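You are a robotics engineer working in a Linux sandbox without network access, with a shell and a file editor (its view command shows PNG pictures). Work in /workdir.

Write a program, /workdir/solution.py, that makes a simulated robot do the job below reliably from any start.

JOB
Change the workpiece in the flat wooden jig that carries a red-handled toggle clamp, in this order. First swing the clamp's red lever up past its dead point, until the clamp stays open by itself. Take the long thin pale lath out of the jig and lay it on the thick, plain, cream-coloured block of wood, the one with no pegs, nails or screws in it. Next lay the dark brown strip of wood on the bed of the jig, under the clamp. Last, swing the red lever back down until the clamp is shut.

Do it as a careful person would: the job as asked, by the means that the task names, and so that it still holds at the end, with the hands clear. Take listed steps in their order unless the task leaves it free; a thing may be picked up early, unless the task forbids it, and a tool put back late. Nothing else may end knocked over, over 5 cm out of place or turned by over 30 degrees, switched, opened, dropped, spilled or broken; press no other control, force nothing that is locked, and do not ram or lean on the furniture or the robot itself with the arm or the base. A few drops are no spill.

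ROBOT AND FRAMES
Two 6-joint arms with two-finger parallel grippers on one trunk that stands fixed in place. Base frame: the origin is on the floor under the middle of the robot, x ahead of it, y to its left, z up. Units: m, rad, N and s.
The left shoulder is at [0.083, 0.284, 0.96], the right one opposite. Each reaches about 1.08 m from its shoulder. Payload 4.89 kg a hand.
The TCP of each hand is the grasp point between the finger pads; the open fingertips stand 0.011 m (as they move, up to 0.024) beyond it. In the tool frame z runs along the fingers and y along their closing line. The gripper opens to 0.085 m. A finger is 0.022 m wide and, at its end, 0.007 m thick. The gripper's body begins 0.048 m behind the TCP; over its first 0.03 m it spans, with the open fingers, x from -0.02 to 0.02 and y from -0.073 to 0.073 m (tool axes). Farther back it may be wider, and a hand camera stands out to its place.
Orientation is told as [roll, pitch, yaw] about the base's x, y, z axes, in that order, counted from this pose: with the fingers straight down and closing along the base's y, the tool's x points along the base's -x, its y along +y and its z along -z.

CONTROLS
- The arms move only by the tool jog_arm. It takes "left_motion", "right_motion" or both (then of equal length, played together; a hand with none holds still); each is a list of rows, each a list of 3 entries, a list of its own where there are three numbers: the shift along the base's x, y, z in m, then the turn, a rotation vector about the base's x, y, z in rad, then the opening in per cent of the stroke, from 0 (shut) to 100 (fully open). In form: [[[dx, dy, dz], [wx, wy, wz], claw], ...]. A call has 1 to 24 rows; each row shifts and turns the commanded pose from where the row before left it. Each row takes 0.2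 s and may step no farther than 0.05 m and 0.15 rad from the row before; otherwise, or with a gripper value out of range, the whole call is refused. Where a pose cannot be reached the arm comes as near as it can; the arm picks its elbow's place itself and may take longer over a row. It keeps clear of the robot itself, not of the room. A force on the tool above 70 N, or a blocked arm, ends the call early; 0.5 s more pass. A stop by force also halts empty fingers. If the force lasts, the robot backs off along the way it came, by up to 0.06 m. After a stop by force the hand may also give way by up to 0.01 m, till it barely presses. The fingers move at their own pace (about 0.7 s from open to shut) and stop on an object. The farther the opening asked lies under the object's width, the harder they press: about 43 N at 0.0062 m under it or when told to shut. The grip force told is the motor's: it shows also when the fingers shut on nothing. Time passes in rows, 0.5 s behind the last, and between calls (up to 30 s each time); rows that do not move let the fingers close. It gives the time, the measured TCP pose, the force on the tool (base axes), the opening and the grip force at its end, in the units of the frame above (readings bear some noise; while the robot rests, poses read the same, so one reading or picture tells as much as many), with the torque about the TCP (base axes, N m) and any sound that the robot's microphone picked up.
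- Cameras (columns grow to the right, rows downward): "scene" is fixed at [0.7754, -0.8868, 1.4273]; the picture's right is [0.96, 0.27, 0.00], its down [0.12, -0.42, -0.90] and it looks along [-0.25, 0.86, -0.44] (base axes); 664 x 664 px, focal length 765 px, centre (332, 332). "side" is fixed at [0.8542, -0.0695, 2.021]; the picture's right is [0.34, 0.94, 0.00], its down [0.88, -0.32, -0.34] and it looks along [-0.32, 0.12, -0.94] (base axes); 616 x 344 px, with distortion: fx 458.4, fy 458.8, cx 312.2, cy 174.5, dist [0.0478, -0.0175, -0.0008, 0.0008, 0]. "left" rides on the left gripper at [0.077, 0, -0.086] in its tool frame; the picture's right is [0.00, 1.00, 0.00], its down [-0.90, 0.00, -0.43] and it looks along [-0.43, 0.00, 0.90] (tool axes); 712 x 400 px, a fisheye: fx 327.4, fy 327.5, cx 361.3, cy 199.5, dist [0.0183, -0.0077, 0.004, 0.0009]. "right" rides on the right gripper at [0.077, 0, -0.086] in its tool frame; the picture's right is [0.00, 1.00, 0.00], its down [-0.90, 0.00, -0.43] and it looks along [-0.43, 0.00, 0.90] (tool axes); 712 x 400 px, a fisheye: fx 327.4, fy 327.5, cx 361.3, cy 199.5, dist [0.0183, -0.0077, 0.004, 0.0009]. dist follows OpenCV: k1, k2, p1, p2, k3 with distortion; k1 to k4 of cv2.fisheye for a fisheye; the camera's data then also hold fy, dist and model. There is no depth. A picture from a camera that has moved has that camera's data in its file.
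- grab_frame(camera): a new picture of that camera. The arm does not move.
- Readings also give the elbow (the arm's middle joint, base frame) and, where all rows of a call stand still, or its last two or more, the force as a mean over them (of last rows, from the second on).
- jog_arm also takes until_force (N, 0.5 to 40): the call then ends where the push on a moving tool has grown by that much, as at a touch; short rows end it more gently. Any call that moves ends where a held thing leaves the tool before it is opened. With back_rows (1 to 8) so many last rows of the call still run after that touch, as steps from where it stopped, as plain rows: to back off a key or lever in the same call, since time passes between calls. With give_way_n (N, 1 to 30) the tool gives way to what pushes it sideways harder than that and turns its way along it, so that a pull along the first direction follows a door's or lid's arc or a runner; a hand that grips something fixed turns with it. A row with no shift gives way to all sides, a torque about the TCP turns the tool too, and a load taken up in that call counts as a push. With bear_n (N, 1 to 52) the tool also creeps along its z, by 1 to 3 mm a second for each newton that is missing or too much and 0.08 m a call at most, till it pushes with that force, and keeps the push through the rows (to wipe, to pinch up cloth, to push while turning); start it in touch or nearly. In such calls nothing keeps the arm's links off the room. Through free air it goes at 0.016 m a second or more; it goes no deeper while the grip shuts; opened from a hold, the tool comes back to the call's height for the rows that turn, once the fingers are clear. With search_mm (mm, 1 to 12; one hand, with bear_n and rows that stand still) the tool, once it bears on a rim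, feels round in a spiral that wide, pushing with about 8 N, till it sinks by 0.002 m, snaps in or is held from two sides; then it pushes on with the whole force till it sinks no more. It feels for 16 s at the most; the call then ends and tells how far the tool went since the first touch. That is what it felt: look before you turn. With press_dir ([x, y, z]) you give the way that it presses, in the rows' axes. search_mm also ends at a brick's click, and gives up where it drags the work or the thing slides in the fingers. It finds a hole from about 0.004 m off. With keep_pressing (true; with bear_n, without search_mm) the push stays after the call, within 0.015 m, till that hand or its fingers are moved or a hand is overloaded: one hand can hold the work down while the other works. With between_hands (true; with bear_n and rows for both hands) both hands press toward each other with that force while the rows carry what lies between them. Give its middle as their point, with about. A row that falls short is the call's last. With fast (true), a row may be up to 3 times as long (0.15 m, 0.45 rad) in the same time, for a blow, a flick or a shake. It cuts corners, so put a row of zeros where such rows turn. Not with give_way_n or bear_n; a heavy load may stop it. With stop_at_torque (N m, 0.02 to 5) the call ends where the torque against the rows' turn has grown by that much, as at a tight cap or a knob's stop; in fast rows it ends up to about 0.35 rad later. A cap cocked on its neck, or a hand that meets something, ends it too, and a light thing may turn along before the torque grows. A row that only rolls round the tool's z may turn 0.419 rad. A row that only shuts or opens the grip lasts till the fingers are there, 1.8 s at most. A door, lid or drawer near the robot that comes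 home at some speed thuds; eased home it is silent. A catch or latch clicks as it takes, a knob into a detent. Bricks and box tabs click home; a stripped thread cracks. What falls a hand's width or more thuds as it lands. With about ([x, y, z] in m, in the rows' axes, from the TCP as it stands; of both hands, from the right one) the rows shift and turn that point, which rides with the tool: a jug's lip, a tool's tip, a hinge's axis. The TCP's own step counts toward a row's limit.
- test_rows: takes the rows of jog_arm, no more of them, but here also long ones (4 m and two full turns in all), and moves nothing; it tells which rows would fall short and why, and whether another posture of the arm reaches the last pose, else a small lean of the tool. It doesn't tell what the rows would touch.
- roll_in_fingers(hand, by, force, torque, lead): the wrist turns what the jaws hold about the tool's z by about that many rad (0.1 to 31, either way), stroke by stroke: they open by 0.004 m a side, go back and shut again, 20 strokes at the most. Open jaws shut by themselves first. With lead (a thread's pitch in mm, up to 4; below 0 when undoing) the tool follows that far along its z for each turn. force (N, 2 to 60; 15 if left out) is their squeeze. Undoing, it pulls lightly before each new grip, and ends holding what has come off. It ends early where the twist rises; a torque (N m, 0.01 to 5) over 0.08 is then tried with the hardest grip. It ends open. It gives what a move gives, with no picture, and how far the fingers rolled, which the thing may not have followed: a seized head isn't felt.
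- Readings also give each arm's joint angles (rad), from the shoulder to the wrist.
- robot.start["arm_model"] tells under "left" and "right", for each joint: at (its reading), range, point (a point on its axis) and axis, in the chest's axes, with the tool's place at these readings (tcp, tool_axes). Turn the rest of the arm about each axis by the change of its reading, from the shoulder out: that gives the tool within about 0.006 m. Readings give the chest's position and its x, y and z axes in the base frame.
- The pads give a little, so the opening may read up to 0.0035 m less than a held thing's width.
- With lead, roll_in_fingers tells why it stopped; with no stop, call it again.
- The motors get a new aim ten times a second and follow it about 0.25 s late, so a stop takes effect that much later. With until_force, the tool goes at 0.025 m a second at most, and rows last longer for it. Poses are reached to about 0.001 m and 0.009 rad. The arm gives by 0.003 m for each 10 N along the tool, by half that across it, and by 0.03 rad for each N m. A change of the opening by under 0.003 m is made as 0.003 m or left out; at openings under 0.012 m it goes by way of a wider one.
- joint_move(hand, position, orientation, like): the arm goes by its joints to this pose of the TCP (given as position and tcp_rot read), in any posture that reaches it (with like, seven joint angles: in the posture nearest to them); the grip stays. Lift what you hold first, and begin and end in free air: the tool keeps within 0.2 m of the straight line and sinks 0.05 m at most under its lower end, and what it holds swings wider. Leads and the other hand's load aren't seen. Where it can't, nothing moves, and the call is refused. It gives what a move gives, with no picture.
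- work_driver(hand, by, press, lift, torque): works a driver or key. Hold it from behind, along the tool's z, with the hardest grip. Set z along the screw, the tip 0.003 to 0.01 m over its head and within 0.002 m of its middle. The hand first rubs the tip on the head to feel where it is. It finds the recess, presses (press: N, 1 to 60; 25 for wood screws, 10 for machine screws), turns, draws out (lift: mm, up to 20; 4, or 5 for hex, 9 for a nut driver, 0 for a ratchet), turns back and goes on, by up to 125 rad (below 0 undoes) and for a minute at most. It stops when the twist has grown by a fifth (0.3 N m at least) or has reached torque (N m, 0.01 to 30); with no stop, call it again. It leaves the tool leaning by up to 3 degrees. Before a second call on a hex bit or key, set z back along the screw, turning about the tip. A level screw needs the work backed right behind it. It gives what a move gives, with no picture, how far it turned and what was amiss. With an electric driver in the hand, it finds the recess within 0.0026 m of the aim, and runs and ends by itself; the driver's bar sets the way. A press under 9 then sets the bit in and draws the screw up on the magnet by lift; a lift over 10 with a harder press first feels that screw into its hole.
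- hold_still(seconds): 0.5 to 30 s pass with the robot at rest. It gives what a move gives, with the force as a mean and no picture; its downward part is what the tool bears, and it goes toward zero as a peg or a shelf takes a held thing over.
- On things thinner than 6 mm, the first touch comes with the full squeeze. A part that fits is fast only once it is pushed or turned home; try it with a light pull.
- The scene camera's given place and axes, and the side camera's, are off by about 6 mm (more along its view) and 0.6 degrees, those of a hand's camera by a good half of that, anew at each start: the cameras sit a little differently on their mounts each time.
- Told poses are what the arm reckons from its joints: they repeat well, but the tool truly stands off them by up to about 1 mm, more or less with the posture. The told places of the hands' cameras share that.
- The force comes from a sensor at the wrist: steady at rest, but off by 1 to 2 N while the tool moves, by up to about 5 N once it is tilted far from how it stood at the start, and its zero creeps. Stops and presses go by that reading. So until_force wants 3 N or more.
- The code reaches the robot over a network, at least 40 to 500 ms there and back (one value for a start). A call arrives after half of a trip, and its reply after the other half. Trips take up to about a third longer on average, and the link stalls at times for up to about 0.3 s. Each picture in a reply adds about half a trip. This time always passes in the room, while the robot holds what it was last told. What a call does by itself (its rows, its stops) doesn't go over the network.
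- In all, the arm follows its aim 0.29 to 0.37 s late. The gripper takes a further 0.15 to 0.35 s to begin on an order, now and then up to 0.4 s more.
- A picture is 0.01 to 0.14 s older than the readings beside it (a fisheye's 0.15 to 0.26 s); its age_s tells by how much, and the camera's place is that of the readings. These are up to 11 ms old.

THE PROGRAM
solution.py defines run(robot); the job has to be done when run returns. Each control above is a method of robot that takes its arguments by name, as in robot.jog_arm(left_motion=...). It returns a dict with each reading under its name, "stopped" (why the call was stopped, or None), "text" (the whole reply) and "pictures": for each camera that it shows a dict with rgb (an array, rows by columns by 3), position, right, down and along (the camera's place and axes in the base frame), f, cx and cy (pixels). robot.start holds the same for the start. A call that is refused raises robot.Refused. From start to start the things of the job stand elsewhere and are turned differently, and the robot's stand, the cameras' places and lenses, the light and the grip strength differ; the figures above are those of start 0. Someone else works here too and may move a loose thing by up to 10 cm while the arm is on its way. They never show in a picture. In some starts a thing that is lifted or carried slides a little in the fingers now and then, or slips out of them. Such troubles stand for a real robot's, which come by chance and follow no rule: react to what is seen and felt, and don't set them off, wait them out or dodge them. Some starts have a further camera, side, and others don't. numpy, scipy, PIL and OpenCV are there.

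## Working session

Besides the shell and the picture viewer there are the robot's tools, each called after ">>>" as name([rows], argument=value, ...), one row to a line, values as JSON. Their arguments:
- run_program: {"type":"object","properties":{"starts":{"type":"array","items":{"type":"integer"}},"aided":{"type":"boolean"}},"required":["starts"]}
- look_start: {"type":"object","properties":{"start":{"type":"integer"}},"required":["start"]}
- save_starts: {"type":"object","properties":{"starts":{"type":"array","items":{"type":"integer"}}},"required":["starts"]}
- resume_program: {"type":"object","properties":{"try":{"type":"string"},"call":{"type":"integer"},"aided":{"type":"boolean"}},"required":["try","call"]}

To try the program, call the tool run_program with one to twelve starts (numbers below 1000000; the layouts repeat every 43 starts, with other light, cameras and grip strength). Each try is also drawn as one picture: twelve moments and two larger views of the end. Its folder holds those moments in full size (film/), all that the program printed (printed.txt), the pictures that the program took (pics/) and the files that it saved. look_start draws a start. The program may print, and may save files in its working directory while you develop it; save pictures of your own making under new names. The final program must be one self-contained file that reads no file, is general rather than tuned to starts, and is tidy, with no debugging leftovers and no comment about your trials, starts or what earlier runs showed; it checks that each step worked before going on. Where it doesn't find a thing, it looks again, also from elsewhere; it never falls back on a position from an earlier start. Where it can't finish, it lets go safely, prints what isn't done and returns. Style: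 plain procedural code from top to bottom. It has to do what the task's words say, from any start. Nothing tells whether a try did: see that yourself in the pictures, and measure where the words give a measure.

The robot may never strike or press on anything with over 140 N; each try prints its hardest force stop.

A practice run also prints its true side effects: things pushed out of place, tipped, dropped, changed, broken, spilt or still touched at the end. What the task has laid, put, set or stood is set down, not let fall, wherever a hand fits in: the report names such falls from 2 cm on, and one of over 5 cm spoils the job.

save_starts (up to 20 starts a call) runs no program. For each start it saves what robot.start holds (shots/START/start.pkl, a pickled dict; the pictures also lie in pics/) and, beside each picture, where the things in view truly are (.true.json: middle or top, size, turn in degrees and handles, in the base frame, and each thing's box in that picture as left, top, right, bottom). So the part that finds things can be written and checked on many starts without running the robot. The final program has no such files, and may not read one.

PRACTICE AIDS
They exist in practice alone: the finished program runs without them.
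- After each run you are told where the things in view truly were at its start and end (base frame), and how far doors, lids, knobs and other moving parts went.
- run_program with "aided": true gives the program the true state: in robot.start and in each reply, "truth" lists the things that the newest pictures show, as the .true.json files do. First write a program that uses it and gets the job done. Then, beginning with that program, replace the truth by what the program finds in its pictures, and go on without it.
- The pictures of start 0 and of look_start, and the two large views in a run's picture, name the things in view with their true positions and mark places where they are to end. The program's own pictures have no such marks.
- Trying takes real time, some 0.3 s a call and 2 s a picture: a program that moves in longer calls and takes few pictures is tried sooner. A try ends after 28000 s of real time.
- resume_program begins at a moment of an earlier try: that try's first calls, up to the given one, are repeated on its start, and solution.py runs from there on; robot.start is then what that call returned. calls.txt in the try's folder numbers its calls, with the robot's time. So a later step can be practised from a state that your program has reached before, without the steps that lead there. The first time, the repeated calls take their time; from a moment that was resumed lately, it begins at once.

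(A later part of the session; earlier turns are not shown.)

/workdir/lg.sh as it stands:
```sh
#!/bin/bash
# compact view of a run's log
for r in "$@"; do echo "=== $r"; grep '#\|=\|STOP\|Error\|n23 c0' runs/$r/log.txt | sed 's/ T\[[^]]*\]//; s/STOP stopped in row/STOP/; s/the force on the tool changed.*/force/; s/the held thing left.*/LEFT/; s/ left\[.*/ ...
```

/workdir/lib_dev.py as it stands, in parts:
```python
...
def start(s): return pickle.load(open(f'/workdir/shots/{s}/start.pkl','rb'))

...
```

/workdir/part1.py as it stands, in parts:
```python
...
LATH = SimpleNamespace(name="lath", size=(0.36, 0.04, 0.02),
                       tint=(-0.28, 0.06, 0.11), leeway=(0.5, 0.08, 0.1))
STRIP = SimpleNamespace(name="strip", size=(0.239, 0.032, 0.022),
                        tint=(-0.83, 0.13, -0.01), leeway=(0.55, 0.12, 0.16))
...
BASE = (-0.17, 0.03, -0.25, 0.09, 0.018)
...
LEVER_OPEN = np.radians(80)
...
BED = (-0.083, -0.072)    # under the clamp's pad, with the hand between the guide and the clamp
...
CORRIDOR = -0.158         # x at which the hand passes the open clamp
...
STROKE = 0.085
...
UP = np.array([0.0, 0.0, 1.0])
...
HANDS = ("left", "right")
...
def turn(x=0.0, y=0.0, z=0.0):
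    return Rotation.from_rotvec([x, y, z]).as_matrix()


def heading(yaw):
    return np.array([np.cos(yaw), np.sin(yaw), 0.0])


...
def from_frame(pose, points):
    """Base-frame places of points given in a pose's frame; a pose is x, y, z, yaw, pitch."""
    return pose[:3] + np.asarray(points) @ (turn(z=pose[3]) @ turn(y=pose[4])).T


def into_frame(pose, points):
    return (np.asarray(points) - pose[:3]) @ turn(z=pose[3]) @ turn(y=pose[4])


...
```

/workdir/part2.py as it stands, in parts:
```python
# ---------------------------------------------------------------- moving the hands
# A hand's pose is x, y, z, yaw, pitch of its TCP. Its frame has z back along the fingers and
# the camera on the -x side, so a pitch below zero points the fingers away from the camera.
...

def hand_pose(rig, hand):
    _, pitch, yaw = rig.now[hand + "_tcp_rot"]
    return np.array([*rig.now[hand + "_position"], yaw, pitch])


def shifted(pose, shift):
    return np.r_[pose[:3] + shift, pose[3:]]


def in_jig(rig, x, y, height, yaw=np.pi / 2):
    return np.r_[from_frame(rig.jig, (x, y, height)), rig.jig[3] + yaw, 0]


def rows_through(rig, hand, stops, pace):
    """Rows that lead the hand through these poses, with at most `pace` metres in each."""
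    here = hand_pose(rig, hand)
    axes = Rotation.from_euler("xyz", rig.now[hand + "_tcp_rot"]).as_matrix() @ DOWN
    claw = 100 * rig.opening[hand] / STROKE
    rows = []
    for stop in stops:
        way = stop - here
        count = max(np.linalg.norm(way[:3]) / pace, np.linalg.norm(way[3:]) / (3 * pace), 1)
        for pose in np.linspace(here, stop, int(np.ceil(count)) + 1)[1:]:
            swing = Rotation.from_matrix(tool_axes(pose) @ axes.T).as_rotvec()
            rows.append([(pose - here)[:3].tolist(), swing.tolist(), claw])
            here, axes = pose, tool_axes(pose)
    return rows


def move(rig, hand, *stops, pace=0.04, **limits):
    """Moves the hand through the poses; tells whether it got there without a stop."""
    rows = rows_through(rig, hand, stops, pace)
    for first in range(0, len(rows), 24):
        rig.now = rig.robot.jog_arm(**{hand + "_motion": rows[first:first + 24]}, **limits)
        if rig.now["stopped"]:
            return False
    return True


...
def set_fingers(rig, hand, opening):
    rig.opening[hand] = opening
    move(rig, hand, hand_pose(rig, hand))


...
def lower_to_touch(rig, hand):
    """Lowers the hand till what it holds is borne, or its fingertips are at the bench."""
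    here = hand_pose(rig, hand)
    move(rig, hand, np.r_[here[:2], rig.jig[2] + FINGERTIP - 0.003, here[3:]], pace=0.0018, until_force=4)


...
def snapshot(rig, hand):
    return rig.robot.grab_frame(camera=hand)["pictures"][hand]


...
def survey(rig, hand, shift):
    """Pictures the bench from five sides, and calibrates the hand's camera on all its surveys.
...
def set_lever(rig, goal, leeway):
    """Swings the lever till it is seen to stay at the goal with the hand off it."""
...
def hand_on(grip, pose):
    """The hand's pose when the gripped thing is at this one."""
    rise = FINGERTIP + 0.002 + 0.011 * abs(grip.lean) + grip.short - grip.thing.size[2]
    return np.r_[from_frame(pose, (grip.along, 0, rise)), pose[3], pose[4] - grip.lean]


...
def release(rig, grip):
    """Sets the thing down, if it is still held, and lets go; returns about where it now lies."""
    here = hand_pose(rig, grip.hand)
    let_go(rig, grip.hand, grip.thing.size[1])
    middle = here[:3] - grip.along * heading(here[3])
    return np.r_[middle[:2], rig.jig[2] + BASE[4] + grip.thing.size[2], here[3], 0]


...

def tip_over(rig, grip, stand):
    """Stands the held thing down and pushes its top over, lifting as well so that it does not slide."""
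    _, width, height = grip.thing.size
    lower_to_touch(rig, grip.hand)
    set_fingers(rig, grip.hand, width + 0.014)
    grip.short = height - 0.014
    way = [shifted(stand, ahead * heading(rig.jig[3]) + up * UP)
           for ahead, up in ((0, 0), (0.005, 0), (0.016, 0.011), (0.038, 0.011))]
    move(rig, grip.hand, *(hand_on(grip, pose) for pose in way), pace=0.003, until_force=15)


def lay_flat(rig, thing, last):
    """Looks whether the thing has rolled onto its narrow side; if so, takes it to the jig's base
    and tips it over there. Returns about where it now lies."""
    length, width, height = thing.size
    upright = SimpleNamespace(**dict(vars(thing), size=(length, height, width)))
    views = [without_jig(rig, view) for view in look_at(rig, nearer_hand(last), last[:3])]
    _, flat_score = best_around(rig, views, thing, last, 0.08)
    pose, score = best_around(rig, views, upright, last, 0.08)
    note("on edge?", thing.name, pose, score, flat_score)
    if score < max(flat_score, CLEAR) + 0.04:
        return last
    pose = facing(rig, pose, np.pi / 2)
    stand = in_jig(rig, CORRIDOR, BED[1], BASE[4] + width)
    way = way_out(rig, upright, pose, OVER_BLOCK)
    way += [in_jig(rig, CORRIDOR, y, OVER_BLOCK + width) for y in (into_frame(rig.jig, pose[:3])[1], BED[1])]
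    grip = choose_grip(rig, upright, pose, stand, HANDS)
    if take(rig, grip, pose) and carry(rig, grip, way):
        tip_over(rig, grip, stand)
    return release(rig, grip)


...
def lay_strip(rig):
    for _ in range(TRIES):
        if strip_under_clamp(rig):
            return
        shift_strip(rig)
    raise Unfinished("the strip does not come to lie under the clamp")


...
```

```bash
cd /workdir && for r in runs/017_*; do echo $r; grep -n 'walnut.*, 90, \|lath.*, 90, \|walnut.*, 89, \|DROP' $r/log.txt | head -5; done
```

```text
runs/017_start43
71:  # DROP lath [0.7248 -0.0150 0.9586]
147:  # DROP strip [0.6675 0.1290 0.9446]
runs/017_start44
67:  # DROP lath [0.7225 -0.1186 0.9560]
147:  # DROP strip [0.6844 0.0788 0.9352]
runs/017_start46
66:  # DROP lath [0.6321 0.1315 0.9497]
124:  # DROP strip [0.5751 0.1277 0.9359]
runs/017_start50
71:  # DROP lath [0.5467 -0.1911 0.9564]
121:  # DROP strip [0.6115 0.1284 0.9359]
runs/017_start52
67:  # DROP lath [0.7300 0.0193 0.9563]
124:  # DROP strip [0.6922 0.0298 0.9355]
runs/017_start57
67:  # DROP lath [0.6273 -0.0064 0.9579]
126:  # DROP strip [0.5758 0.0785 0.9366]
runs/017_start60
71:  # DROP lath [0.6033 -0.2109 0.9567]
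78:  = pine lath ([0.576, -0.207, 0.9], -89.0, 90, None)
124:  = pine lath ([0.584, -0.206, 0.9], -88.0, 90, None)
149:  = pine lath ([0.585, -0.206, 0.9], -88.0, 90, None)
189:  = pine lath ([0.588, -0.206, 0.9], -88.0, 90, None)
runs/017_start63
67:  # DROP lath [0.6736 -0.0152 0.9562]
124:  # DROP strip [0.6446 0.1278 0.9349]
131:  = walnut offcut ([0.623, 0.129, 0.896], 91.0, 90, None)
148:  = walnut offcut ([0.624, 0.129, 0.896], 90.0, 90, None)
165:  = walnut offcut ([0.628, 0.129, 0.896], 90.0, 90, None)
```

```bash
cd /workdir && cat runs/019_start60/log.txt | cut -c1-200; cat > tiptest.py <<'E'


def run(robot):
    rig = SimpleNamespace(robot=robot, now=robot.start, opening={"left": 0, "right": STROKE}, jig=np.array([0.7763, 0.0996, 0.8805, 0.0016, 0]))
    thing = LATH
    length, width, height = thing.size
    upright = SimpleNamespace(**dict(vars(thing), size=(length, height, width)))
    grip = SimpleNamespace(hand='left', thing=upright, along=0, lean=0, short=0.0)
    stand = in_jig(rig, CORRIDOR, BED[1], BASE[4] + width)
    _, width, height = grip.thing.size
    lower_to_touch(rig, grip.hand)
    set_fingers(rig, grip.hand, width + 0.014)
    grip.short = height - 0.014
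    for ahead, up in ((0, 0), (0.005, 0), (0.010, 0.005), (0.016, 0.011), (0.022, 0.011), (0.03, 0.011), (0.038, 0.011)):
        move(rig, grip.hand, hand_on(grip, shifted(stand, ahead * heading(rig.jig[3]) + up * UP)), pace=0.003, until_force=15)
        snapshot(rig, 'left')
    release(rig, grip)
    snapshot(rig, 'left')
E
cat part1.py part2.py tiptest.py devtail.py > solution.py
```

```text
1 294.1 l n24 c0 {'until_force': 4} p[0.6186, 0.0269, 0.9247] r[0.002, 0.0, 1.569] F[0.2, -0.3, 1.4] T[0.02, 0.03, 0.0] o0.0200 g31 STOP stopped in row 20 (left hand): the force on the tool changed by
2 295.8 l n1 c40  p[0.6185, 0.0269, 0.9247] r[0.002, 0.0, 1.569] F[0.6, 0.1, 1.1] T[-0.02, 0.11, -0.01] o0.0345 g0  
3 301.4 l n24 c40 {'until_force': 15} p[0.6527, 0.0265, 0.9607] r[-0.003, 0.0, 1.576] F[-0.1, -0.4, 0.6] T[0.06, 0.0, -0.01] o0.0345 g0  
4 302.5 l n1 c40 {'until_force': 15} p[0.6557, 0.0269, 0.9606] r[-0.002, 0.0, 1.576] F[-0.4, -0.3, 0.7] T[0.03, 0.02, 0.0] o0.0345 g1  
5 303.6 l n1 c40  p[0.6557, 0.0269, 0.9608] r[-0.003, 0.0, 1.576] F[-0.6, -0.3, 0.4] T[0.04, -0.03, 0.0] o0.0345 g1  
6 305.1 l n3 c40  p[0.6555, 0.027, 0.9953] r[0.005, 0.002, 1.576] F[0.3, 0.0, -0.5] T[-0.01, 0.08, -0.01] o0.0345 g0  
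7 306.5 l n3 c40  p[0.636, 0.0272, 1.0608] r[-0.004, 0.0, 1.576] F[0.2, -0.7, -0.2] T[0.11, 0.05, -0.02] o0.0345 g0  
8 grab_frame {'camera': 'left'}
  = toggle clamp lever ([0.772, 0.1, 1.071], None, None, 80.0)
  = pine lath ([0.645, 0.028, 0.918], -87.0, 90, None)
  = maple rail ([0.523, -0.32, 0.897], -89.0, 0, None)
  = walnut offcut ([0.535, 0.147, 0.891], -99.0, 0, None)
```

>>> resume_program(try="018_start60", call=124, aided=true)

```text
start 60: the program ran to its end; ended at 313 s after 20 calls; force stops 0; side effects: none; picture: runs/020_start60/film.png
truly, at the start (base frame, m): toggle clamp lever middle [0.664, 0.1, 0.97], turned to -0.0 degrees (shut 0.0, open 80.0); pine lath middle [0.69, 0.04, 0.908], turned -90.0 degrees; maple rail middle [0.523, -0.32, 0.897], turned -89.0 degrees; walnut offcut middle [0.535, 0.147, 0.891], turned -99.0 degrees; dowelling jig bed top [0.693, 0.02, 0.898], turned -90.0 degrees; right joint dowel middle [0.636, 0.42, 0.943], slid to 0.0 (shut 0.0, open 0.019); toggle clamp pad middle [0.698, 0.1, 0.931], slid to -0.0 (shut 0.0, open 0.005); toggle clamp arm middle [0.737, 0.1, 0.956], turned to -0.0 degrees (shut 0.0, open 49.0); pegged oak joint middle [0.638, 0.47, 0.907], turned -93.0 degrees; left joint dowel middle [0.641, 0.52, 0.943], slid to 0.0 (shut 0.0, open 0.019)
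truly, at the end (base frame, m): toggle clamp lever middle [0.772, 0.1, 1.071], turned to 80.0 degrees (shut 0.0, open 80.0); pine lath middle [0.644, 0.026, 0.918], turned -93.0 degrees; maple rail middle [0.523, -0.32, 0.897], turned -89.0 degrees; walnut offcut middle [0.535, 0.147, 0.891], turned -99.0 degrees; dowelling jig bed top [0.693, 0.02, 0.898], turned -90.0 degrees; toggle clamp pad middle [0.707, 0.1, 1.001], slid to -0.0 (shut 0.0, open 0.005); toggle clamp arm middle [0.751, 0.1, 0.988], turned to 49.5 degrees (shut 0.0, open 49.0); joinery bench middle drawer middle [0.684, 0.12, 0.739], slid to 0.0 (shut 0.0, open 0.315); bench brush middle [0.998, 0.099, 0.919], turned -86.0 degrees; right joint dowel middle [0.636, 0.42, 0.943], slid to 0.0 (shut 0.0, open 0.019); branding iron cord middle [0.806, -0.337, 0.885]
truly, parts that move: toggle clamp lever turns from 0 (shut) to 80 (open) degrees: -0 at the start, -0 to 80 on the way, 80 at the end; right joint dowel slides from 0 (shut) to 19 (open) mm: 0 at the start, 0 to 0 on the way, 0 at the end; toggle clamp pad slides from 0 (shut) to 5 (open) mm: -0 at the start, -0 to -0 on the way, -0 at the end; toggle clamp arm turns from 0 (shut) to 49 (open) degrees: -0 at the start, -0 to 49.5 on the way, 49.5 at the end; left joint dowel slides from 0 (shut) to 19 (open) mm: 0 at the start, 0 to 0 on the way, 0 at the end; joinery bench middle drawer slides from 0 (shut) to 315 (open) mm: 0 at the start, 0 to 0 on the way, 0 at the end
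```

```bash
cd /workdir && cat runs/020_start60/log.txt | cut -c1-130; ls runs/020_start60/pics
```

```text
1 294.1 l n24 c0 {'until_force': 4} p[0.6186, 0.0269, 0.9247] r[0.002, 0.0, 1.569] F[0.2, -0.3, 1.4] T[0.02, 0.03, 0.0] o0.0200 g3
2 295.8 l n1 c40  p[0.6185, 0.0269, 0.9247] r[0.002, 0.0, 1.569] F[0.6, 0.1, 1.1] T[-0.02, 0.11, -0.01] o0.0345 g0  
3 298.4 l n9 c40 {'until_force': 15} p[0.6182, 0.0268, 0.9499] r[-0.003, 0.0, 1.576] F[0.6, 0.1, -0.7] T[-0.01, 0.1, -0.02] o0.034
4 grab_frame {'camera': 'left'}
  = toggle clamp lever ([0.772, 0.1, 1.071], None, None, 80.0)
  = pine lath ([0.618, 0.028, 0.918], -90.0, 90, None)
  = maple rail ([0.523, -0.32, 0.897], -89.0, 0, None)
  = walnut offcut ([0.535, 0.147, 0.891], -99.0, 0, None)
5 300.0 l n2 c40 {'until_force': 15} p[0.6237, 0.0273, 0.95] r[-0.003, 0.0, 1.574] F[0.5, 0.6, 0.5] T[-0.09, 0.08, -0.02] o0.0345 
6 grab_frame {'camera': 'left'}
7 301.7 l n3 c40 {'until_force': 15} p[0.6283, 0.0279, 0.9549] r[0.003, 0.002, 1.569] F[-0.2, -1.2, 0.3] T[0.15, 0.03, 0.0] o0.034
8 grab_frame {'camera': 'left'}
  = pine lath ([0.62, 0.028, 0.919], -90.0, 85, None)
9 303.4 l n3 c40 {'until_force': 15} p[0.6342, 0.0274, 0.9608] r[0.003, 0.0, 1.569] F[-0.7, 0.0, 0.0] T[0.01, -0.05, -0.01] o0.034
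10 grab_frame {'camera': 'left'}
  = pine lath ([0.626, 0.027, 0.919], -91.0, 86, None)
11 305.2 l n3 c40 {'until_force': 15} p[0.6401, 0.0269, 0.9611] r[-0.005, 0.0, 1.578] F[-0.7, -0.2, 0.2] T[0.0, 0.02, -0.01] o0.03
12 grab_frame {'camera': 'left'}
  = pine lath ([0.632, 0.027, 0.918], -93.0, 90, None)
13 306.9 l n3 c40 {'until_force': 15} p[0.6489, 0.0276, 0.9615] r[0.004, 0.002, 1.567] F[-0.4, -0.6, -0.1] T[0.07, -0.04, 0.0] o0.
14 grab_frame {'camera': 'left'}
  = pine lath ([0.64, 0.027, 0.918], -94.0, 90, None)
15 308.6 l n3 c40 {'until_force': 15} p[0.6557, 0.0272, 0.9613] r[-0.002, 0.0, 1.576] F[-1.1, -0.6, 3.6] T[0.1, 0.26, -0.02] o0.03
16 grab_frame {'camera': 'left'}
  = pine lath ([0.644, 0.026, 0.918], -93.0, 90, None)
17 310.0 l n1 c40  p[0.6562, 0.0271, 0.9612] r[0.005, -0.005, 1.574] F[-0.1, -0.7, 2.9] T[0.09, 0.12, 0.0] o0.0345 g1  
18 311.5 l n3 c40  p[0.656, 0.0275, 0.9957] r[-0.003, -0.005, 1.574] F[-0.7, 0.3, 0.1] T[-0.04, -0.08, -0.02] o0.0345 g0  
19 312.9 l n3 c40  p[0.6362, 0.0268, 1.0606] r[-0.005, -0.005, 1.574] F[0.7, -0.2, 0.5] T[0.05, 0.13, 0.0] o0.0345 g0  
20 grab_frame {'camera': 'left'}
160_left.json
160_left.png
162_left.json
162_left.png
164_left.json
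164_left.png
167_left.json
167_left.png
169_left.json
169_left.png
171_left.json
171_left.png
173_left.json
173_left.png
177_left.json
177_left.png
```

```bash
cd /workdir && python3 - <<'E'
s=open('part2.py').read()
a=s.index('def tip_over('); b=s.index('def lay_flat(')
s=s[:a]+'''def tip_over(rig, grip, stand):
    """Stands the held thing down, takes it by its top, leans it past its balance and lets it go."""
    hand, (_, width, height) = grip.hand, grip.thing.size
    lower_to_touch(rig, hand)
    set_fingers(rig, hand, width + 0.008)
    grip.along, grip.lean, grip.short = 0.0, 0.0, height - 0.014
    move(rig, hand, hand_on(grip, stand), pace=0.005)
    set_fingers(rig, hand, 0)
    foot = np.array([0, width / 2, -height])
    arm = into_frame(stand, hand_on(grip, stand)[:3]) - foot
    *leaning, away = (np.r_[from_frame(stand, foot + (0, -0.028, 0.003) + turn(x=roll) @ (arm + back * UP)),
                            stand[3:], roll] for roll, back in ((0, 0), (-0.4, 0), (-0.8, 0), (-0.8, 0.04)))
    move(rig, hand, *leaning, pace=0.015)
    rig.opening[hand] = width + 0.008
    move(rig, hand, *leaning[-1:] * 4, away, pace=0.008)


'''+s[b:]
old=s[s.index('def rows_through('):s.index('def move(')]
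new='''def rows_through(rig, hand, stops, pace):
    """Rows that lead the hand through these poses, with at most `pace` metres in each."""
    here = np.r_[hand_pose(rig, hand), rig.now[hand + "_tcp_rot"][0]]
    claw = 100 * rig.opening[hand] / STROKE
    rows = []
    for stop in stops:
        way = np.r_[stop, 0][:6] - here
        count = max(np.linalg.norm(way[:3]) / pace, np.linalg.norm(way[3:]) / (3 * pace), 1)
        for pose in np.linspace(here, here + way, int(np.ceil(count)) + 1)[1:]:
            swing = Rotation.from_euler("ZYX", pose[3:]) * Rotation.from_euler("ZYX", here[3:]).inv()
            rows.append([(pose - here)[:3].tolist(), swing.as_rotvec().tolist(), claw])
            here = pose
    return rows


'''
s=s.replace(old,new)
old=s[s.index("# A hand's pose is x, y, z"):s.index('def hand_pose(')]
new='''# A hand's pose is x, y, z, yaw, pitch of its TCP, and a roll if it has one. Its frame has z back along
# the fingers and the camera on the -x side, so a pitch below zero points the fingers away from the camera.

'''
s=s.replace(old,new)
open('part2.py','w').write(s)
E
grep -n 'tool_axes\|DOWN' part1.py part2.py
cat > tiptest.py <<'E'


def run(robot):
    rig = SimpleNamespace(robot=robot, now=robot.start, opening={"left": 0, "right": STROKE}, jig=np.array([0.7763, 0.0996, 0.8805, 0.0016, 0]))
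    thing = LATH
    length, width, height = thing.size
    upright = SimpleNamespace(**dict(vars(thing), size=(length, height, width)))
    grip = SimpleNamespace(hand='left', thing=upright, along=0, lean=0, short=0.0)
    tip_over(rig, grip, in_jig(rig, CORRIDOR, BED[1], BASE[4] + width))
    release(rig, grip)
    snapshot(rig, 'left')
E
cat part1.py part2.py tiptest.py devtail.py > solution.py
```

```text
part1.py:41:DOWN = np.diag([-1.0, 1.0, -1.0])
part2.py:111:    offset = distance * np.array([-0.22, 0, 0.975]) - CAMERA_AT @ DOWN
```

>>> resume_program(try="018_start60", call=124, aided=true)

```text
start 60: the program ran to its end; ended at 312 s after 10 calls; force stops 0; side effects: none; picture: runs/021_start60/film.png
truly, at the start (base frame, m): toggle clamp lever middle [0.664, 0.1, 0.97], turned to -0.0 degrees (shut 0.0, open 80.0); pine lath middle [0.69, 0.04, 0.908], turned -90.0 degrees; maple rail middle [0.523, -0.32, 0.897], turned -89.0 degrees; walnut offcut middle [0.535, 0.147, 0.891], turned -99.0 degrees; dowelling jig bed top [0.693, 0.02, 0.898], turned -90.0 degrees; right joint dowel middle [0.636, 0.42, 0.943], slid to 0.0 (shut 0.0, open 0.019); toggle clamp pad middle [0.698, 0.1, 0.931], slid to -0.0 (shut 0.0, open 0.005); toggle clamp arm middle [0.737, 0.1, 0.956], turned to -0.0 degrees (shut 0.0, open 49.0); pegged oak joint middle [0.638, 0.47, 0.907], turned -93.0 degrees; left joint dowel middle [0.641, 0.52, 0.943], slid to 0.0 (shut 0.0, open 0.019)
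truly, at the end (base frame, m): toggle clamp lever middle [0.772, 0.1, 1.071], turned to 80.0 degrees (shut 0.0, open 80.0); pine lath middle [0.624, 0.027, 0.908], turned -90.0 degrees; maple rail middle [0.523, -0.32, 0.897], turned -89.0 degrees; walnut offcut middle [0.535, 0.147, 0.891], turned -99.0 degrees; dowelling jig bed top [0.693, 0.02, 0.898], turned -90.0 degrees; toggle clamp pad middle [0.707, 0.1, 1.001], slid to -0.0 (shut 0.0, open 0.005); toggle clamp arm middle [0.751, 0.1, 0.988], turned to 49.5 degrees (shut 0.0, open 49.0); joinery bench middle drawer middle [0.684, 0.12, 0.739], slid to 0.0 (shut 0.0, open 0.315); right joint dowel middle [0.636, 0.42, 0.943], slid to 0.0 (shut 0.0, open 0.019); bench brush middle [0.998, 0.099, 0.919], turned -86.0 degrees
truly, parts that move: toggle clamp lever turns from 0 (shut) to 80 (open) degrees: -0 at the start, -0 to 80 on the way, 80 at the end; right joint dowel slides from 0 (shut) to 19 (open) mm: 0 at the start, 0 to 0 on the way, 0 at the end; toggle clamp pad slides from 0 (shut) to 5 (open) mm: -0 at the start, -0 to -0 on the way, -0 at the end; toggle clamp arm turns from 0 (shut) to 49 (open) degrees: -0 at the start, -0 to 49.5 on the way, 49.5 at the end; left joint dowel slides from 0 (shut) to 19 (open) mm: 0 at the start, 0 to 0 on the way, 0 at the end; joinery bench middle drawer slides from 0 (shut) to 315 (open) mm: 0 at the start, 0 to 0 on the way, 0 at the end
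```

```bash
cd /workdir && cat runs/021_start60/log.txt | cut -c1-150; sed -n '128,150p' runs/017_start63/log.txt | cut -c1-130
```

```text
1 294.1 l n24 c0 {'until_force': 4} p[0.6187, 0.0269, 0.9247] r[-0.005, 0.0, 1.569] F[0.0, -0.2, 1.2] T[0.0, 0.04, 0.01] o0.0200 g31 STOP stopped in r
2 295.8 l n1 c33  p[0.6188, 0.0269, 0.9247] r[0.003, 0.002, 1.569] F[0.2, -0.5, 0.6] T[0.06, 0.05, 0.0] o0.0283 g0  
3 297.8 l n6 c33  p[0.6177, 0.0277, 0.9502] r[0.003, 0.002, 1.569] F[0.7, -0.8, 0.1] T[0.1, 0.11, -0.02] o0.0283 g0  
4 299.6 l n1 c0  p[0.6177, 0.0276, 0.9503] r[0.004, 0.002, 1.578] F[0.5, -0.3, 0.6] T[0.06, 0.1, -0.02] o0.0200 g31  
5 304.4 l n20 c0  p[0.6076, 0.0276, 0.9449] r[-0.803, -0.002, 1.569] F[-0.1, -0.7, -1.8] T[0.1, -0.04, 0.06] o0.0200 g31  
6 307.0 l n9 c33  p[0.5768, 0.0272, 0.9723] r[-0.803, -0.002, 1.579] F[-0.7, -0.9, -1.3] T[0.12, -0.19, 0.06] o0.0283 g0  
7 309.3 l n7 c40  p[0.5767, 0.0276, 0.9722] r[-0.002, 0.0, 1.578] F[0.0, -0.4, -0.1] T[0.07, 0.01, 0.01] o0.0345 g0  
8 310.7 l n3 c40  p[0.577, 0.0276, 1.0069] r[-0.002, 0.0, 1.578] F[0.7, -0.8, 0.6] T[0.12, 0.12, -0.01] o0.0345 g0  
9 312.0 l n2 c40  p[0.577, 0.0276, 1.0605] r[-0.002, 0.002, 1.578] F[0.0, -0.6, 0.8] T[0.1, 0.04, -0.02] o0.0345 g0  
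10 grab_frame {'camera': 'left'}
  = toggle clamp lever ([0.772, 0.1, 1.071], None, None, 80.0)
  = pine lath ([0.624, 0.027, 0.908], -90.0, 180, None)
  = maple rail ([0.523, -0.32, 0.897], -89.0, 0, None)
  = walnut offcut ([0.535, 0.147, 0.891], -99.0, 0, None)
101 226.8 l n2 c54  p[0.6448, 0.1277, 1.0596] r[-0.001, -0.003, 1.569] F[0.3, 0.2, -0.3] T[-0.03, 0.06, -0.01] o0.0465 g0  
102 230.7 l n16 c100  p[0.6261, 0.1976, 1.0965] r[0.0, -0.201, 0.0] F[0.6, -0.4, -0.4] T[0.07, 0.1, -0.01] o0.0851 g0  
103 grab_frame {'camera': 'left'}
  = walnut offcut ([0.623, 0.129, 0.896], 91.0, 90, None)
104 232.8 l n6 c100  p[0.6801, 0.0579, 1.0938] r[-0.002, 0.101, 0.002] F[0.4, -0.1, -0.7] T[-0.01, 0.07, 0.01] o0.0851 g0  
105 grab_frame {'camera': 'left'}
  # locate strip [0.6234 0.1280 0.9086 1.5767 0.0000] 0.447 next 0
106 test left every row is in reach
  # grip left 0 0
107 239.2 l n16 c54  p[0.6225, 0.128, 1.0587] r[0.0, 0.005, 1.573] F[0.0, -0.6, 0.3] T[0.08, 0.0, 0.0] o0.0465 g0  
108 241.3 l n7 c54  p[0.6234, 0.1278, 0.9517] r[-0.002, 0.0, 1.58] F[0.1, -0.3, 0.6] T[0.04, 0.02, 0.0] o0.0465 g0  
109 grab_frame {'camera': 'left'}
  # moved? strip 0.506
110 245.1 l n14 c54 {'until_force': 5} p[0.6236, 0.1275, 0.9136] r[-0.002, 0.0, 1.58] F[-0.2, 0.1, 2.1] T[0.02, 0.02, 0.03] o0.046
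111 246.7 l n1 c0  p[0.6237, 0.1279, 0.9123] r[0.006, -0.002, 1.574] F[0.5, 0.0, 0.1] T[-0.01, 0.08, -0.01] o0.0221 g25  
112 248.2 l n1 c54  p[0.6233, 0.1279, 0.9131] r[-0.002, -0.007, 1.574] F[-2.6, 0.4, 0.7] T[-0.01, -0.07, 0.0] o0.0459 g0  
113 249.5 l n3 c54  p[0.6237, 0.128, 0.9479] r[-0.002, -0.007, 1.574] F[0.2, -0.4, -0.8] T[0.05, 0.03, -0.01] o0.0465 g0  
114 251.0 l n4 c54  p[0.6228, 0.1281, 1.0593] r[0.003, -0.001, 1.574] F[0.2, 0.4, 0.1] T[-0.06, 0.04, -0.02] o0.0465 g0  
115 254.9 l n16 c100  p[0.6059, 0.198, 1.0973] r[-0.004, -0.2, 0.004] F[0.5, -0.6, 0.1] T[0.09, 0.1, 0.01] o0.0851 g0  
116 grab_frame {'camera': 'left'}
  = walnut offcut ([0.624, 0.129, 0.896], 90.0, 90, None)
117 257.0 l n6 c100  p[0.6599, 0.0575, 1.0939] r[0.005, 0.1, -0.006] F[0.2, 0.2, 0.1] T[-0.02, 0.02, 0.0] o0.0851 g0  
118 grab_frame {'camera': 'left'}
```

```bash
cd /workdir && grep -n '226.8' runs/017_start63/calls.txt; cat > tiptest.py <<'E'


def run(robot):
    rig = SimpleNamespace(robot=robot, now=robot.start, opening={"left": STROKE, "right": STROKE},
                          surveyed={"left": [], "right": []}, mount={}, doubted={}, blocked=0,
                          lever=LEVER_OPEN, to_do="the whole job", jig=np.array([0.8283, 0.1989, 0.88, -0.0008, 0]))
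    rig.block = np.array([0.5734, -0.2206, 0.9150, 1.5919, 0]); rig.lath = shifted(rig.block, 0.02 * UP)
    move(rig, 'left', shifted(hand_pose(rig, 'left'), (-0.1, 0, 0.1)))
    for hand in HANDS:
        survey(rig, hand, (-0.03, 0, 0.03))
    rig.strip = lay_flat(rig, STRIP, np.array([0.645, 0.128, 0.92, 1.57, 0]))
    lay_strip(rig)
    set_lever(rig, 0.0, np.radians(1.5))
E
cat part1.py part2.py tiptest.py devtail.py > solution.py
```

```text
107:107 226.8 s jog_arm
```

>>> resume_program(try="017_start63", call=107, aided=true)

```text
start 63: the program ran to its end; ended at 650 s after 206 calls; force stops 0; side effects: none; picture: runs/022_start63/film.png
truly, at the start (base frame, m): toggle clamp lever middle [0.714, 0.2, 0.97], turned to -0.0 degrees (shut 0.0, open 80.0); pine lath middle [0.74, 0.14, 0.908], turned -90.0 degrees; maple rail middle [0.573, -0.22, 0.897], turned -89.0 degrees; walnut offcut middle [0.591, 0.276, 0.891], turned 107.0 degrees; dowelling jig bed top [0.743, 0.12, 0.898], turned -90.0 degrees
truly, at the end (base frame, m): toggle clamp lever middle [0.714, 0.2, 0.97], turned to -0.0 degrees (shut 0.0, open 80.0); pine lath middle [0.573, -0.221, 0.925], turned -89.0 degrees; maple rail middle [0.573, -0.22, 0.897], turned -89.0 degrees; walnut offcut middle [0.745, 0.128, 0.909], turned 90.0 degrees; dowelling jig bed top [0.743, 0.12, 0.898], turned -90.0 degrees; toggle clamp arm middle [0.787, 0.2, 0.956], turned to -0.0 degrees (shut 0.0, open 49.0); toggle clamp pad middle [0.748, 0.2, 0.931], slid to -0.0 (shut 0.0, open 0.005); right joint dowel middle [0.686, 0.52, 0.943], slid to 0.0 (shut 0.0, open 0.019); right cleat screw middle [0.92, 0.5, 0.933], slid to -0.0 (shut 0.0, open 0.02); pegged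 oak joint middle [0.688, 0.57, 0.907], turned -93.0 degrees
truly, parts that move: toggle clamp lever turns from 0 (shut) to 80 (open) degrees: -0 at the start, -0 to 80 on the way, -0 at the end; toggle clamp pad slides from 0 (shut) to 5 (open) mm: -0 at the start, -0 to -0 on the way, -0 at the end; toggle clamp arm turns from 0 (shut) to 49 (open) degrees: -0 at the start, -0 to 49.5 on the way, -0 at the end; right joint dowel slides from 0 (shut) to 19 (open) mm: 0 at the start, 0 to 0 on the way, 0 at the end; left joint dowel slides from 0 (shut) to 19 (open) mm: 0 at the start, 0 to 0 on the way, 0 at the end; joinery bench middle drawer slides from 0 (shut) to 315 (open) mm: 0 at the start, 0 to 0 on the way, 0 at the end; branding iron switch turns from 0 (shut) to 50 (open) degrees: -0 at the start, -0 to -0 on the way, -0 at the end; sixth orange spring clamp arm turns from 0 (shut) to 30 (open) degrees: -0 at the start, -0 to -0 on the way, -0 at the end
```

```bash
cd /workdir && ./lg.sh 022_start63
```

```text
=== 022_start63
  = lever ([0.82, 0.2, 1.071], 79.2)
  = pine lath ([0.573, -0.221, 0.925], -89.0, 0)
  = maple rail ([0.573, -0.22, 0.897], -89.0, 0)
  = walnut offcut ([0.623, 0.129, 0.896], 91.0, 90)
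  # on edge? strip [0.6239 0.1279 0.9120 1.5816] 0.603 0.446
  # grip left 0 0
  # moved? strip 0.734
35 300.8 l n24 c0 u4 p[0.6708, 0.1275, 0.9235] F[-0.2, 0.3, 0.5] o0.0221 g25 STOP 21 : force
  = walnut offcut ([0.698, 0.129, 0.914], 90.0, 90)
  # locate strip [0.7004 0.1289 0.9200 1.5540] 0.369
  # grip left 0 0.000
  # moved? strip 0.532
  = walnut offcut ([0.701, 0.129, 0.914], 89.0, 90)
  # on edge? strip [0.7006 0.1286 0.9300 1.5640] 0.486 0.363
  # grip left 0 0.000
  # moved? strip 0.695
68 368.8 l n24 c0 u4 p[0.6707, 0.127, 0.924] F[0.1, -0.3, 0.3] o0.0221 g25 STOP 20 : force
  = walnut offcut ([0.696, 0.128, 0.914], 90.0, 90)
  # locate strip [0.6945 0.1264 0.9266 1.5817 -0.0025] 0.377
  # grip left 0 0.000
  # moved? strip 0.467
  = walnut offcut ([0.694, 0.128, 0.914], 91.0, 90)
  # on edge? strip [0.6948 0.1272 0.9300 1.5866] 0.528 0.400
  # grip left 0 0.000
  # moved? strip 0.759
101 436.3 l n24 c0 u4 p[0.6706, 0.1266, 0.924] F[-0.1, 0.3, 0.7] o0.0221 g25 STOP 20 : force
  = walnut offcut ([0.698, 0.126, 0.914], 90.0, 90)
  # locate strip [0.6996 0.1259 0.9200 1.5540] 0.379
  # grip left 0 0.000
  # moved? strip 0.526
  = walnut offcut ([0.7, 0.126, 0.914], 89.0, 90)
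  # on edge? strip [0.6993 0.1257 0.9300 1.5490] 0.486 0.371
  # grip left 0 0.000
  # moved? strip 0.711
134 502.7 l n24 c0 u4 p[0.6702, 0.1269, 0.9242] F[-0.2, -0.2, 0.7] o0.0221 g25 STOP 21 : force
  = walnut offcut ([0.697, 0.128, 0.914], 90.0, 90)
  # locate strip [0.6997 0.1289 0.9200 1.5515] 0.389
  # grip left 0 0.000
  # moved? strip 0.533
  = walnut offcut ([0.7, 0.128, 0.914], 90.0, 90)
  # on edge? strip [0.6986 0.1271 0.9300 1.5490] 0.486 0.369
  # grip left 0 0.000
  # moved? strip 0.692
167 569.0 l n24 c0 u4 p[0.6704, 0.1276, 0.9228] F[0.1, 0.0, 0.3] o0.0221 g25 STOP 21 : force
  = walnut offcut ([0.674, 0.128, 0.909], 90.0, 180)
  # locate strip [0.6743 0.1277 0.9200 1.5815] 0.570
  # grip left 0 0.000
  # moved? strip 0.721
188 611.6 l n20 c0 u4 p[0.6855, 0.1266, 0.9236] F[-0.3, 0.0, -0.2] o0.0316 g25 STOP 10 : force
  # short 0.000
190 616.5 l n15 c0 u4 p[0.7453, 0.1272, 0.9235] F[-0.9, 1.0, 1.4] o0.0316 g25 STOP 5 : force
  = walnut offcut ([0.745, 0.128, 0.909], 90.0, 180)
  # locate strip [0.7458 0.1272 0.9200 1.5740] 0.323
202 642.5 l n23 c0  p[0.6835, 0.1999, 0.9955] F[19.4, 2.2, 15.1] o0.0221 g24  
  = lever ([0.714, 0.2, 0.97], -0.0)
  # lever -1.000
```

```bash
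cd /workdir && sed -n '/^34 /,/^44 /p' runs/022_start63/log.txt | cut -c1-130; grep -n ' 300.8' runs/022_start63/calls.txt; cat > tiptest.py <<'E'


def run(robot):
    rig = SimpleNamespace(robot=robot, now=robot.start, opening={"left": 0, "right": STROKE}, jig=np.array([0.8283, 0.1989, 0.88, -0.0008, 0]))
    length, width, height = STRIP.size
    upright = SimpleNamespace(**dict(vars(STRIP), size=(length, height, width)))
    grip = SimpleNamespace(hand='left', thing=upright, along=0, lean=0, short=0.0)
    stand = in_jig(rig, CORRIDOR, BED[1], BASE[4] + width)
    hand, (_, width, height) = grip.hand, grip.thing.size
    set_fingers(rig, hand, width + 0.008)
    grip.along, grip.lean, grip.short = 0.0, 0.0, height - 0.014
    move(rig, hand, hand_on(grip, stand), pace=0.005)
    set_fingers(rig, hand, 0)
    foot = np.array([0, width / 2, -height])
    arm = into_frame(stand, hand_on(grip, stand)[:3]) - foot
    *leaning, away = (np.r_[from_frame(stand, foot + (0, -0.028, 0.003) + turn(x=roll) @ (arm + back * UP)),
                            stand[3:], roll] for roll, back in ((0, 0), (-0.4, 0), (-0.8, 0), (-0.8, 0.04)))
    move(rig, hand, *leaning, pace=0.015)
    snapshot(rig, hand)
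    rig.opening[hand] = width + 0.008
    move(rig, hand, *leaning[-1:] * 4, pace=0.008)
    snapshot(rig, hand)
    for f in (0.15, 0.3, 1):
        move(rig, hand, leaning[-1] * (1 - f) + away * f, pace=0.008)
        snapshot(rig, hand)
    release(rig, grip)
    snapshot(rig, 'left')
E
cat part1.py part2.py tiptest.py devtail.py > solution.py
```

```text
34 296.0 l n9 c0  p[0.67, 0.1274, 0.9556] r[-0.009, 0.003, 1.573] F[0.2, -0.1, -0.4] T[0.01, 0.04, 0.0] o0.0221 g25  
35 300.8 l n24 c0 {'until_force': 4} p[0.6708, 0.1275, 0.9235] r[0.004, -0.004, 1.573] F[-0.2, 0.3, 0.5] T[0.17, 0.02, 0.02] o0.02
36 302.2 l n1 c35  p[0.6705, 0.1276, 0.9235] r[-0.002, 0.005, 1.572] F[0.3, -0.1, 0.4] T[0.02, 0.06, 0.0] o0.0305 g0  
37 303.8 l n4 c35  p[0.6695, 0.127, 0.9419] r[0.002, -0.003, 1.573] F[0.1, -0.2, -0.2] T[0.02, 0.02, -0.02] o0.0305 g0  
38 305.2 l n1 c0  p[0.6696, 0.127, 0.9419] r[0.002, -0.002, 1.564] F[0.2, 0.3, -0.8] T[-0.03, 0.0, -0.02] o0.0221 g25  
39 309.9 l n20 c0  p[0.6635, 0.1274, 0.9387] r[-0.801, 0.0, 1.571] F[0.4, -0.5, -0.1] T[0.02, 0.24, 0.02] o0.0221 g25  
40 312.6 l n10 c35  p[0.6346, 0.1272, 0.9662] r[-0.8, 0.0, 1.571] F[1.1, -0.5, 1.4] T[0.03, 0.33, 0.03] o0.0305 g0  
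41 314.8 l n7 c42  p[0.6343, 0.1262, 0.967] r[-0.003, 0.0, 1.573] F[0.4, 0.0, -0.2] T[-0.03, 0.1, -0.01] o0.0364 g0  
42 316.1 l n3 c42  p[0.6346, 0.1264, 1.0026] r[-0.002, 0.002, 1.575] F[0.0, -0.8, 0.0] T[0.11, 0.02, -0.04] o0.0364 g0  
43 317.1 l n2 c42  p[0.6344, 0.1266, 1.059] r[-0.002, 0.002, 1.575] F[0.4, -0.1, -0.2] T[0.02, 0.06, -0.03] o0.0364 g0  
44 321.1 l n16 c100  p[0.6164, 0.1971, 1.1067] r[0.002, -0.202, -0.005] F[-0.3, -0.5, 0.5] T[0.06, -0.01, -0.01] o0.0851 g0  
142:142 300.8 s jog_arm
```

>>> resume_program(try="022_start63", call=142, aided=true)

```text
start 63: the program ran to its end; ended at 320 s after 17 calls; force stops 0; side effects: none; picture: runs/023_start63/film.png
truly, at the start (base frame, m): toggle clamp lever middle [0.714, 0.2, 0.97], turned to -0.0 degrees (shut 0.0, open 80.0); pine lath middle [0.74, 0.14, 0.908], turned -90.0 degrees; maple rail middle [0.573, -0.22, 0.897], turned -89.0 degrees; walnut offcut middle [0.591, 0.276, 0.891], turned 107.0 degrees; dowelling jig bed top [0.743, 0.12, 0.898], turned -90.0 degrees
truly, at the end (base frame, m): toggle clamp lever middle [0.82, 0.2, 1.071], turned to 79.2 degrees (shut 0.0, open 80.0); pine lath middle [0.573, -0.221, 0.925], turned -89.0 degrees; maple rail middle [0.573, -0.22, 0.897], turned -89.0 degrees; walnut offcut middle [0.696, 0.128, 0.914], turned 90.0 degrees; dowelling jig bed top [0.743, 0.12, 0.898], turned -90.0 degrees; toggle clamp pad middle [0.757, 0.2, 1.0], slid to -0.0 (shut 0.0, open 0.005); toggle clamp arm middle [0.801, 0.2, 0.987], turned to 48.5 degrees (shut 0.0, open 49.0); joinery bench middle drawer middle [0.734, 0.22, 0.739], slid to 0.0 (shut 0.0, open 0.315); right joint dowel middle [0.686, 0.52, 0.943],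 slid to 0.0 (shut 0.0, open 0.019); bench brush middle [1.048, 0.199, 0.919], turned -86.0 degrees
truly, parts that move: toggle clamp lever turns from 0 (shut) to 80 (open) degrees: -0 at the start, -0 to 79.2 on the way, 79.2 at the end; toggle clamp pad slides from 0 (shut) to 5 (open) mm: -0 at the start, -0 to -0 on the way, -0 at the end; toggle clamp arm turns from 0 (shut) to 49 (open) degrees: 48.5 at the start, 48.5 to 48.5 on the way, 48.5 at the end; joinery bench middle drawer slides from 0 (shut) to 315 (open) mm: 0 at the start, 0 to 0 on the way, 0 at the end; right joint dowel slides from 0 (shut) to 19 (open) mm: 0 at the start, 0 to 0 on the way, 0 at the end; branding iron switch turns from 0 (shut) to 50 (open) degrees: -0 at the start, -0 to -0 on the way, -0 at the end
```

```bash
cd /workdir && cat runs/023_start63/log.txt | cut -c1-130
```

```text
1 302.2 l n1 c35  p[0.6705, 0.1277, 0.9234] r[-0.002, 0.005, 1.573] F[0.3, -0.1, 0.4] T[0.02, 0.06, 0.0] o0.0305 g0  
2 303.7 l n4 c35  p[0.6697, 0.127, 0.9414] r[0.002, -0.002, 1.564] F[0.5, -0.6, -0.3] T[0.08, 0.08, -0.02] o0.0305 g0  
3 305.2 l n1 c0  p[0.6696, 0.1271, 0.9413] r[0.002, -0.002, 1.564] F[0.1, -0.3, -0.6] T[0.07, 0.06, -0.02] o0.0221 g24  
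4 309.9 l n20 c0  p[0.6633, 0.1268, 0.9393] r[-0.801, 0.0, 1.571] F[0.4, -0.9, 0.0] T[0.05, 0.24, 0.06] o0.0221 g25  
5 grab_frame {'camera': 'left'}
  = toggle clamp lever ([0.82, 0.2, 1.071], None, None, 79.2)
  = pine lath ([0.573, -0.221, 0.925], -89.0, 0, None)
  = maple rail ([0.573, -0.22, 0.897], -89.0, 0, None)
  = walnut offcut ([0.683, 0.128, 0.92], 90.0, 136, None)
6 311.6 l n4 c35  p[0.6633, 0.1268, 0.9393] r[-0.801, 0.0, 1.571] F[0.5, -0.6, 1.0] T[0.03, 0.2, 0.04] o0.0305 g0  
7 grab_frame {'camera': 'left'}
  = walnut offcut ([0.686, 0.128, 0.917], 90.0, 119, None)
8 312.7 l n1 c35  p[0.66, 0.1278, 0.9433] r[-0.801, 0.0, 1.571] F[0.6, -1.2, 1.5] T[0.1, 0.28, 0.09] o0.0305 g0  
9 grab_frame {'camera': 'left'}
  = walnut offcut ([0.696, 0.128, 0.914], 90.0, 90, None)
10 313.8 l n1 c35  p[0.6544, 0.1265, 0.9474] r[-0.801, 0.0, 1.571] F[0.5, -0.7, 1.5] T[0.05, 0.27, 0.04] o0.0305 g0  
11 grab_frame {'camera': 'left'}
12 315.4 l n4 c35  p[0.6355, 0.1275, 0.9669] r[-0.801, 0.0, 1.571] F[0.3, -0.9, 0.9] T[0.07, 0.18, 0.07] o0.0305 g0  
13 grab_frame {'camera': 'left'}
14 317.7 l n7 c42  p[0.6357, 0.1271, 0.9671] r[0.002, 0.005, 1.574] F[0.9, -0.5, -0.2] T[0.06, 0.15, 0.0] o0.0364 g0  
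15 319.0 l n3 c42  p[0.6355, 0.1272, 1.002] r[0.0, 0.005, 1.574] F[-0.3, -0.4, -0.4] T[0.06, -0.03, -0.02] o0.0364 g0  
16 320.1 l n2 c42  p[0.6355, 0.1271, 1.0603] r[0.0, 0.005, 1.574] F[-0.1, -0.1, -0.3] T[-0.01, -0.01, -0.02] o0.0364 g0  
17 grab_frame {'camera': 'left'}
```

```bash
cd /workdir && python3 - <<'E'
s=open('part2.py').read()
a=s.index('    *leaning, away = '); b=s.index('def lay_flat(')
s=s[:a]+'''    way = [np.r_[from_frame(stand, foot + (0, -0.028, 0.001) + turn(x=roll) @ arm), stand[3:], roll]
           for roll in (0, -0.3, -0.6, -0.95)]
    move(rig, hand, *way, pace=0.015)
    rig.opening[hand] = width + 0.008
    drawn = shifted(way[-1], -0.025 * heading(rig.jig[3]))
    move(rig, hand, *way[-1:] * 4, drawn, shifted(drawn, 0.04 * UP), pace=0.008)


'''+s[b:]
open('part2.py','w').write(s)
E
cat > tiptest.py <<'E'


def run(robot):
    lath = robot.start['left_position'][0] < 0.65
    rig = SimpleNamespace(robot=robot, now=robot.start, opening={"left": 0, "right": STROKE}, jig=np.array([0.7763, 0.0996, 0.8805, 0.0016, 0] if lath else [0.8283, 0.1989, 0.88, -0.0008, 0]))
    thing = LATH if lath else STRIP
    length, width, height = thing.size
    upright = SimpleNamespace(**dict(vars(thing), size=(length, height, width)))
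    grip = SimpleNamespace(hand='left', thing=upright, along=0, lean=0, short=0.0)
    tip_over(rig, grip, in_jig(rig, CORRIDOR, BED[1], BASE[4] + width))
    release(rig, grip)
    snapshot(rig, 'left')
E
cat part1.py part2.py tiptest.py devtail.py > solution.py
```

```text
(no output)
```

>>> resume_program(try="022_start63", call=142, aided=true)

```text
start 63: the program ran to its end; ended at 320 s after 10 calls; force stops 0; side effects: none; picture: runs/024_start63/film.png
truly, at the start (base frame, m): toggle clamp lever middle [0.714, 0.2, 0.97], turned to -0.0 degrees (shut 0.0, open 80.0); pine lath middle [0.74, 0.14, 0.908], turned -90.0 degrees; maple rail middle [0.573, -0.22, 0.897], turned -89.0 degrees; walnut offcut middle [0.591, 0.276, 0.891], turned 107.0 degrees; dowelling jig bed top [0.743, 0.12, 0.898], turned -90.0 degrees
truly, at the end (base frame, m): toggle clamp lever middle [0.82, 0.2, 1.071], turned to 79.2 degrees (shut 0.0, open 80.0); pine lath middle [0.573, -0.221, 0.925], turned -89.0 degrees; maple rail middle [0.573, -0.22, 0.897], turned -89.0 degrees; walnut offcut middle [0.668, 0.128, 0.909], turned 90.0 degrees; dowelling jig bed top [0.743, 0.12, 0.898], turned -90.0 degrees; toggle clamp pad middle [0.757, 0.2, 1.0], slid to -0.0 (shut 0.0, open 0.005); toggle clamp arm middle [0.801, 0.2, 0.987], turned to 48.5 degrees (shut 0.0, open 49.0); joinery bench middle drawer middle [0.734, 0.22, 0.739], slid to 0.0 (shut 0.0, open 0.315); right joint dowel middle [0.686, 0.52, 0.943], slid to 0.0 (shut 0.0, open 0.019); bench brush middle [1.048, 0.199, 0.919], turned -86.0 degrees
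truly, parts that move: toggle clamp lever turns from 0 (shut) to 80 (open) degrees: -0 at the start, -0 to 79.2 on the way, 79.2 at the end; toggle clamp pad slides from 0 (shut) to 5 (open) mm: -0 at the start, -0 to -0 on the way, -0 at the end; toggle clamp arm turns from 0 (shut) to 49 (open) degrees: 48.5 at the start, 48.5 to 48.5 on the way, 48.5 at the end; joinery bench middle drawer slides from 0 (shut) to 315 (open) mm: 0 at the start, 0 to 0 on the way, 0 at the end; right joint dowel slides from 0 (shut) to 19 (open) mm: 0 at the start, 0 to 0 on the way, 0 at the end
```

>>> resume_program(try="018_start60", call=124, aided=true)

```text
start 60: the program ran to its end; ended at 314 s after 10 calls; force stops 0; side effects: none; picture: runs/025_start60/film.png
truly, at the start (base frame, m): toggle clamp lever middle [0.664, 0.1, 0.97], turned to -0.0 degrees (shut 0.0, open 80.0); pine lath middle [0.69, 0.04, 0.908], turned -90.0 degrees; maple rail middle [0.523, -0.32, 0.897], turned -89.0 degrees; walnut offcut middle [0.535, 0.147, 0.891], turned -99.0 degrees; dowelling jig bed top [0.693, 0.02, 0.898], turned -90.0 degrees; right joint dowel middle [0.636, 0.42, 0.943], slid to 0.0 (shut 0.0, open 0.019); toggle clamp pad middle [0.698, 0.1, 0.931], slid to -0.0 (shut 0.0, open 0.005); toggle clamp arm middle [0.737, 0.1, 0.956], turned to -0.0 degrees (shut 0.0, open 49.0); pegged oak joint middle [0.638, 0.47, 0.907], turned -93.0 degrees; left joint dowel middle [0.641, 0.52, 0.943], slid to 0.0 (shut 0.0, open 0.019)
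truly, at the end (base frame, m): toggle clamp lever middle [0.772, 0.1, 1.071], turned to 80.0 degrees (shut 0.0, open 80.0); pine lath middle [0.62, 0.027, 0.908], turned -90.0 degrees; maple rail middle [0.523, -0.32, 0.897], turned -89.0 degrees; walnut offcut middle [0.535, 0.147, 0.891], turned -99.0 degrees; dowelling jig bed top [0.693, 0.02, 0.898], turned -90.0 degrees; toggle clamp pad middle [0.707, 0.1, 1.001], slid to -0.0 (shut 0.0, open 0.005); toggle clamp arm middle [0.751, 0.1, 0.988], turned to 49.5 degrees (shut 0.0, open 49.0); joinery bench middle drawer middle [0.684, 0.12, 0.739], slid to 0.0 (shut 0.0, open 0.315); right joint dowel middle [0.636, 0.42, 0.943], slid to 0.0 (shut 0.0, open 0.019); bench brush middle [0.998, 0.099, 0.919], turned -86.0 degrees
truly, parts that move: toggle clamp lever turns from 0 (shut) to 80 (open) degrees: -0 at the start, -0 to 80 on the way, 80 at the end; right joint dowel slides from 0 (shut) to 19 (open) mm: 0 at the start, 0 to 0 on the way, 0 at the end; toggle clamp pad slides from 0 (shut) to 5 (open) mm: -0 at the start, -0 to -0 on the way, -0 at the end; toggle clamp arm turns from 0 (shut) to 49 (open) degrees: -0 at the start, -0 to 49.5 on the way, 49.5 at the end; left joint dowel slides from 0 (shut) to 19 (open) mm: 0 at the start, 0 to 0 on the way, 0 at the end; joinery bench middle drawer slides from 0 (shut) to 315 (open) mm: 0 at the start, 0 to 0 on the way, 0 at the end
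```

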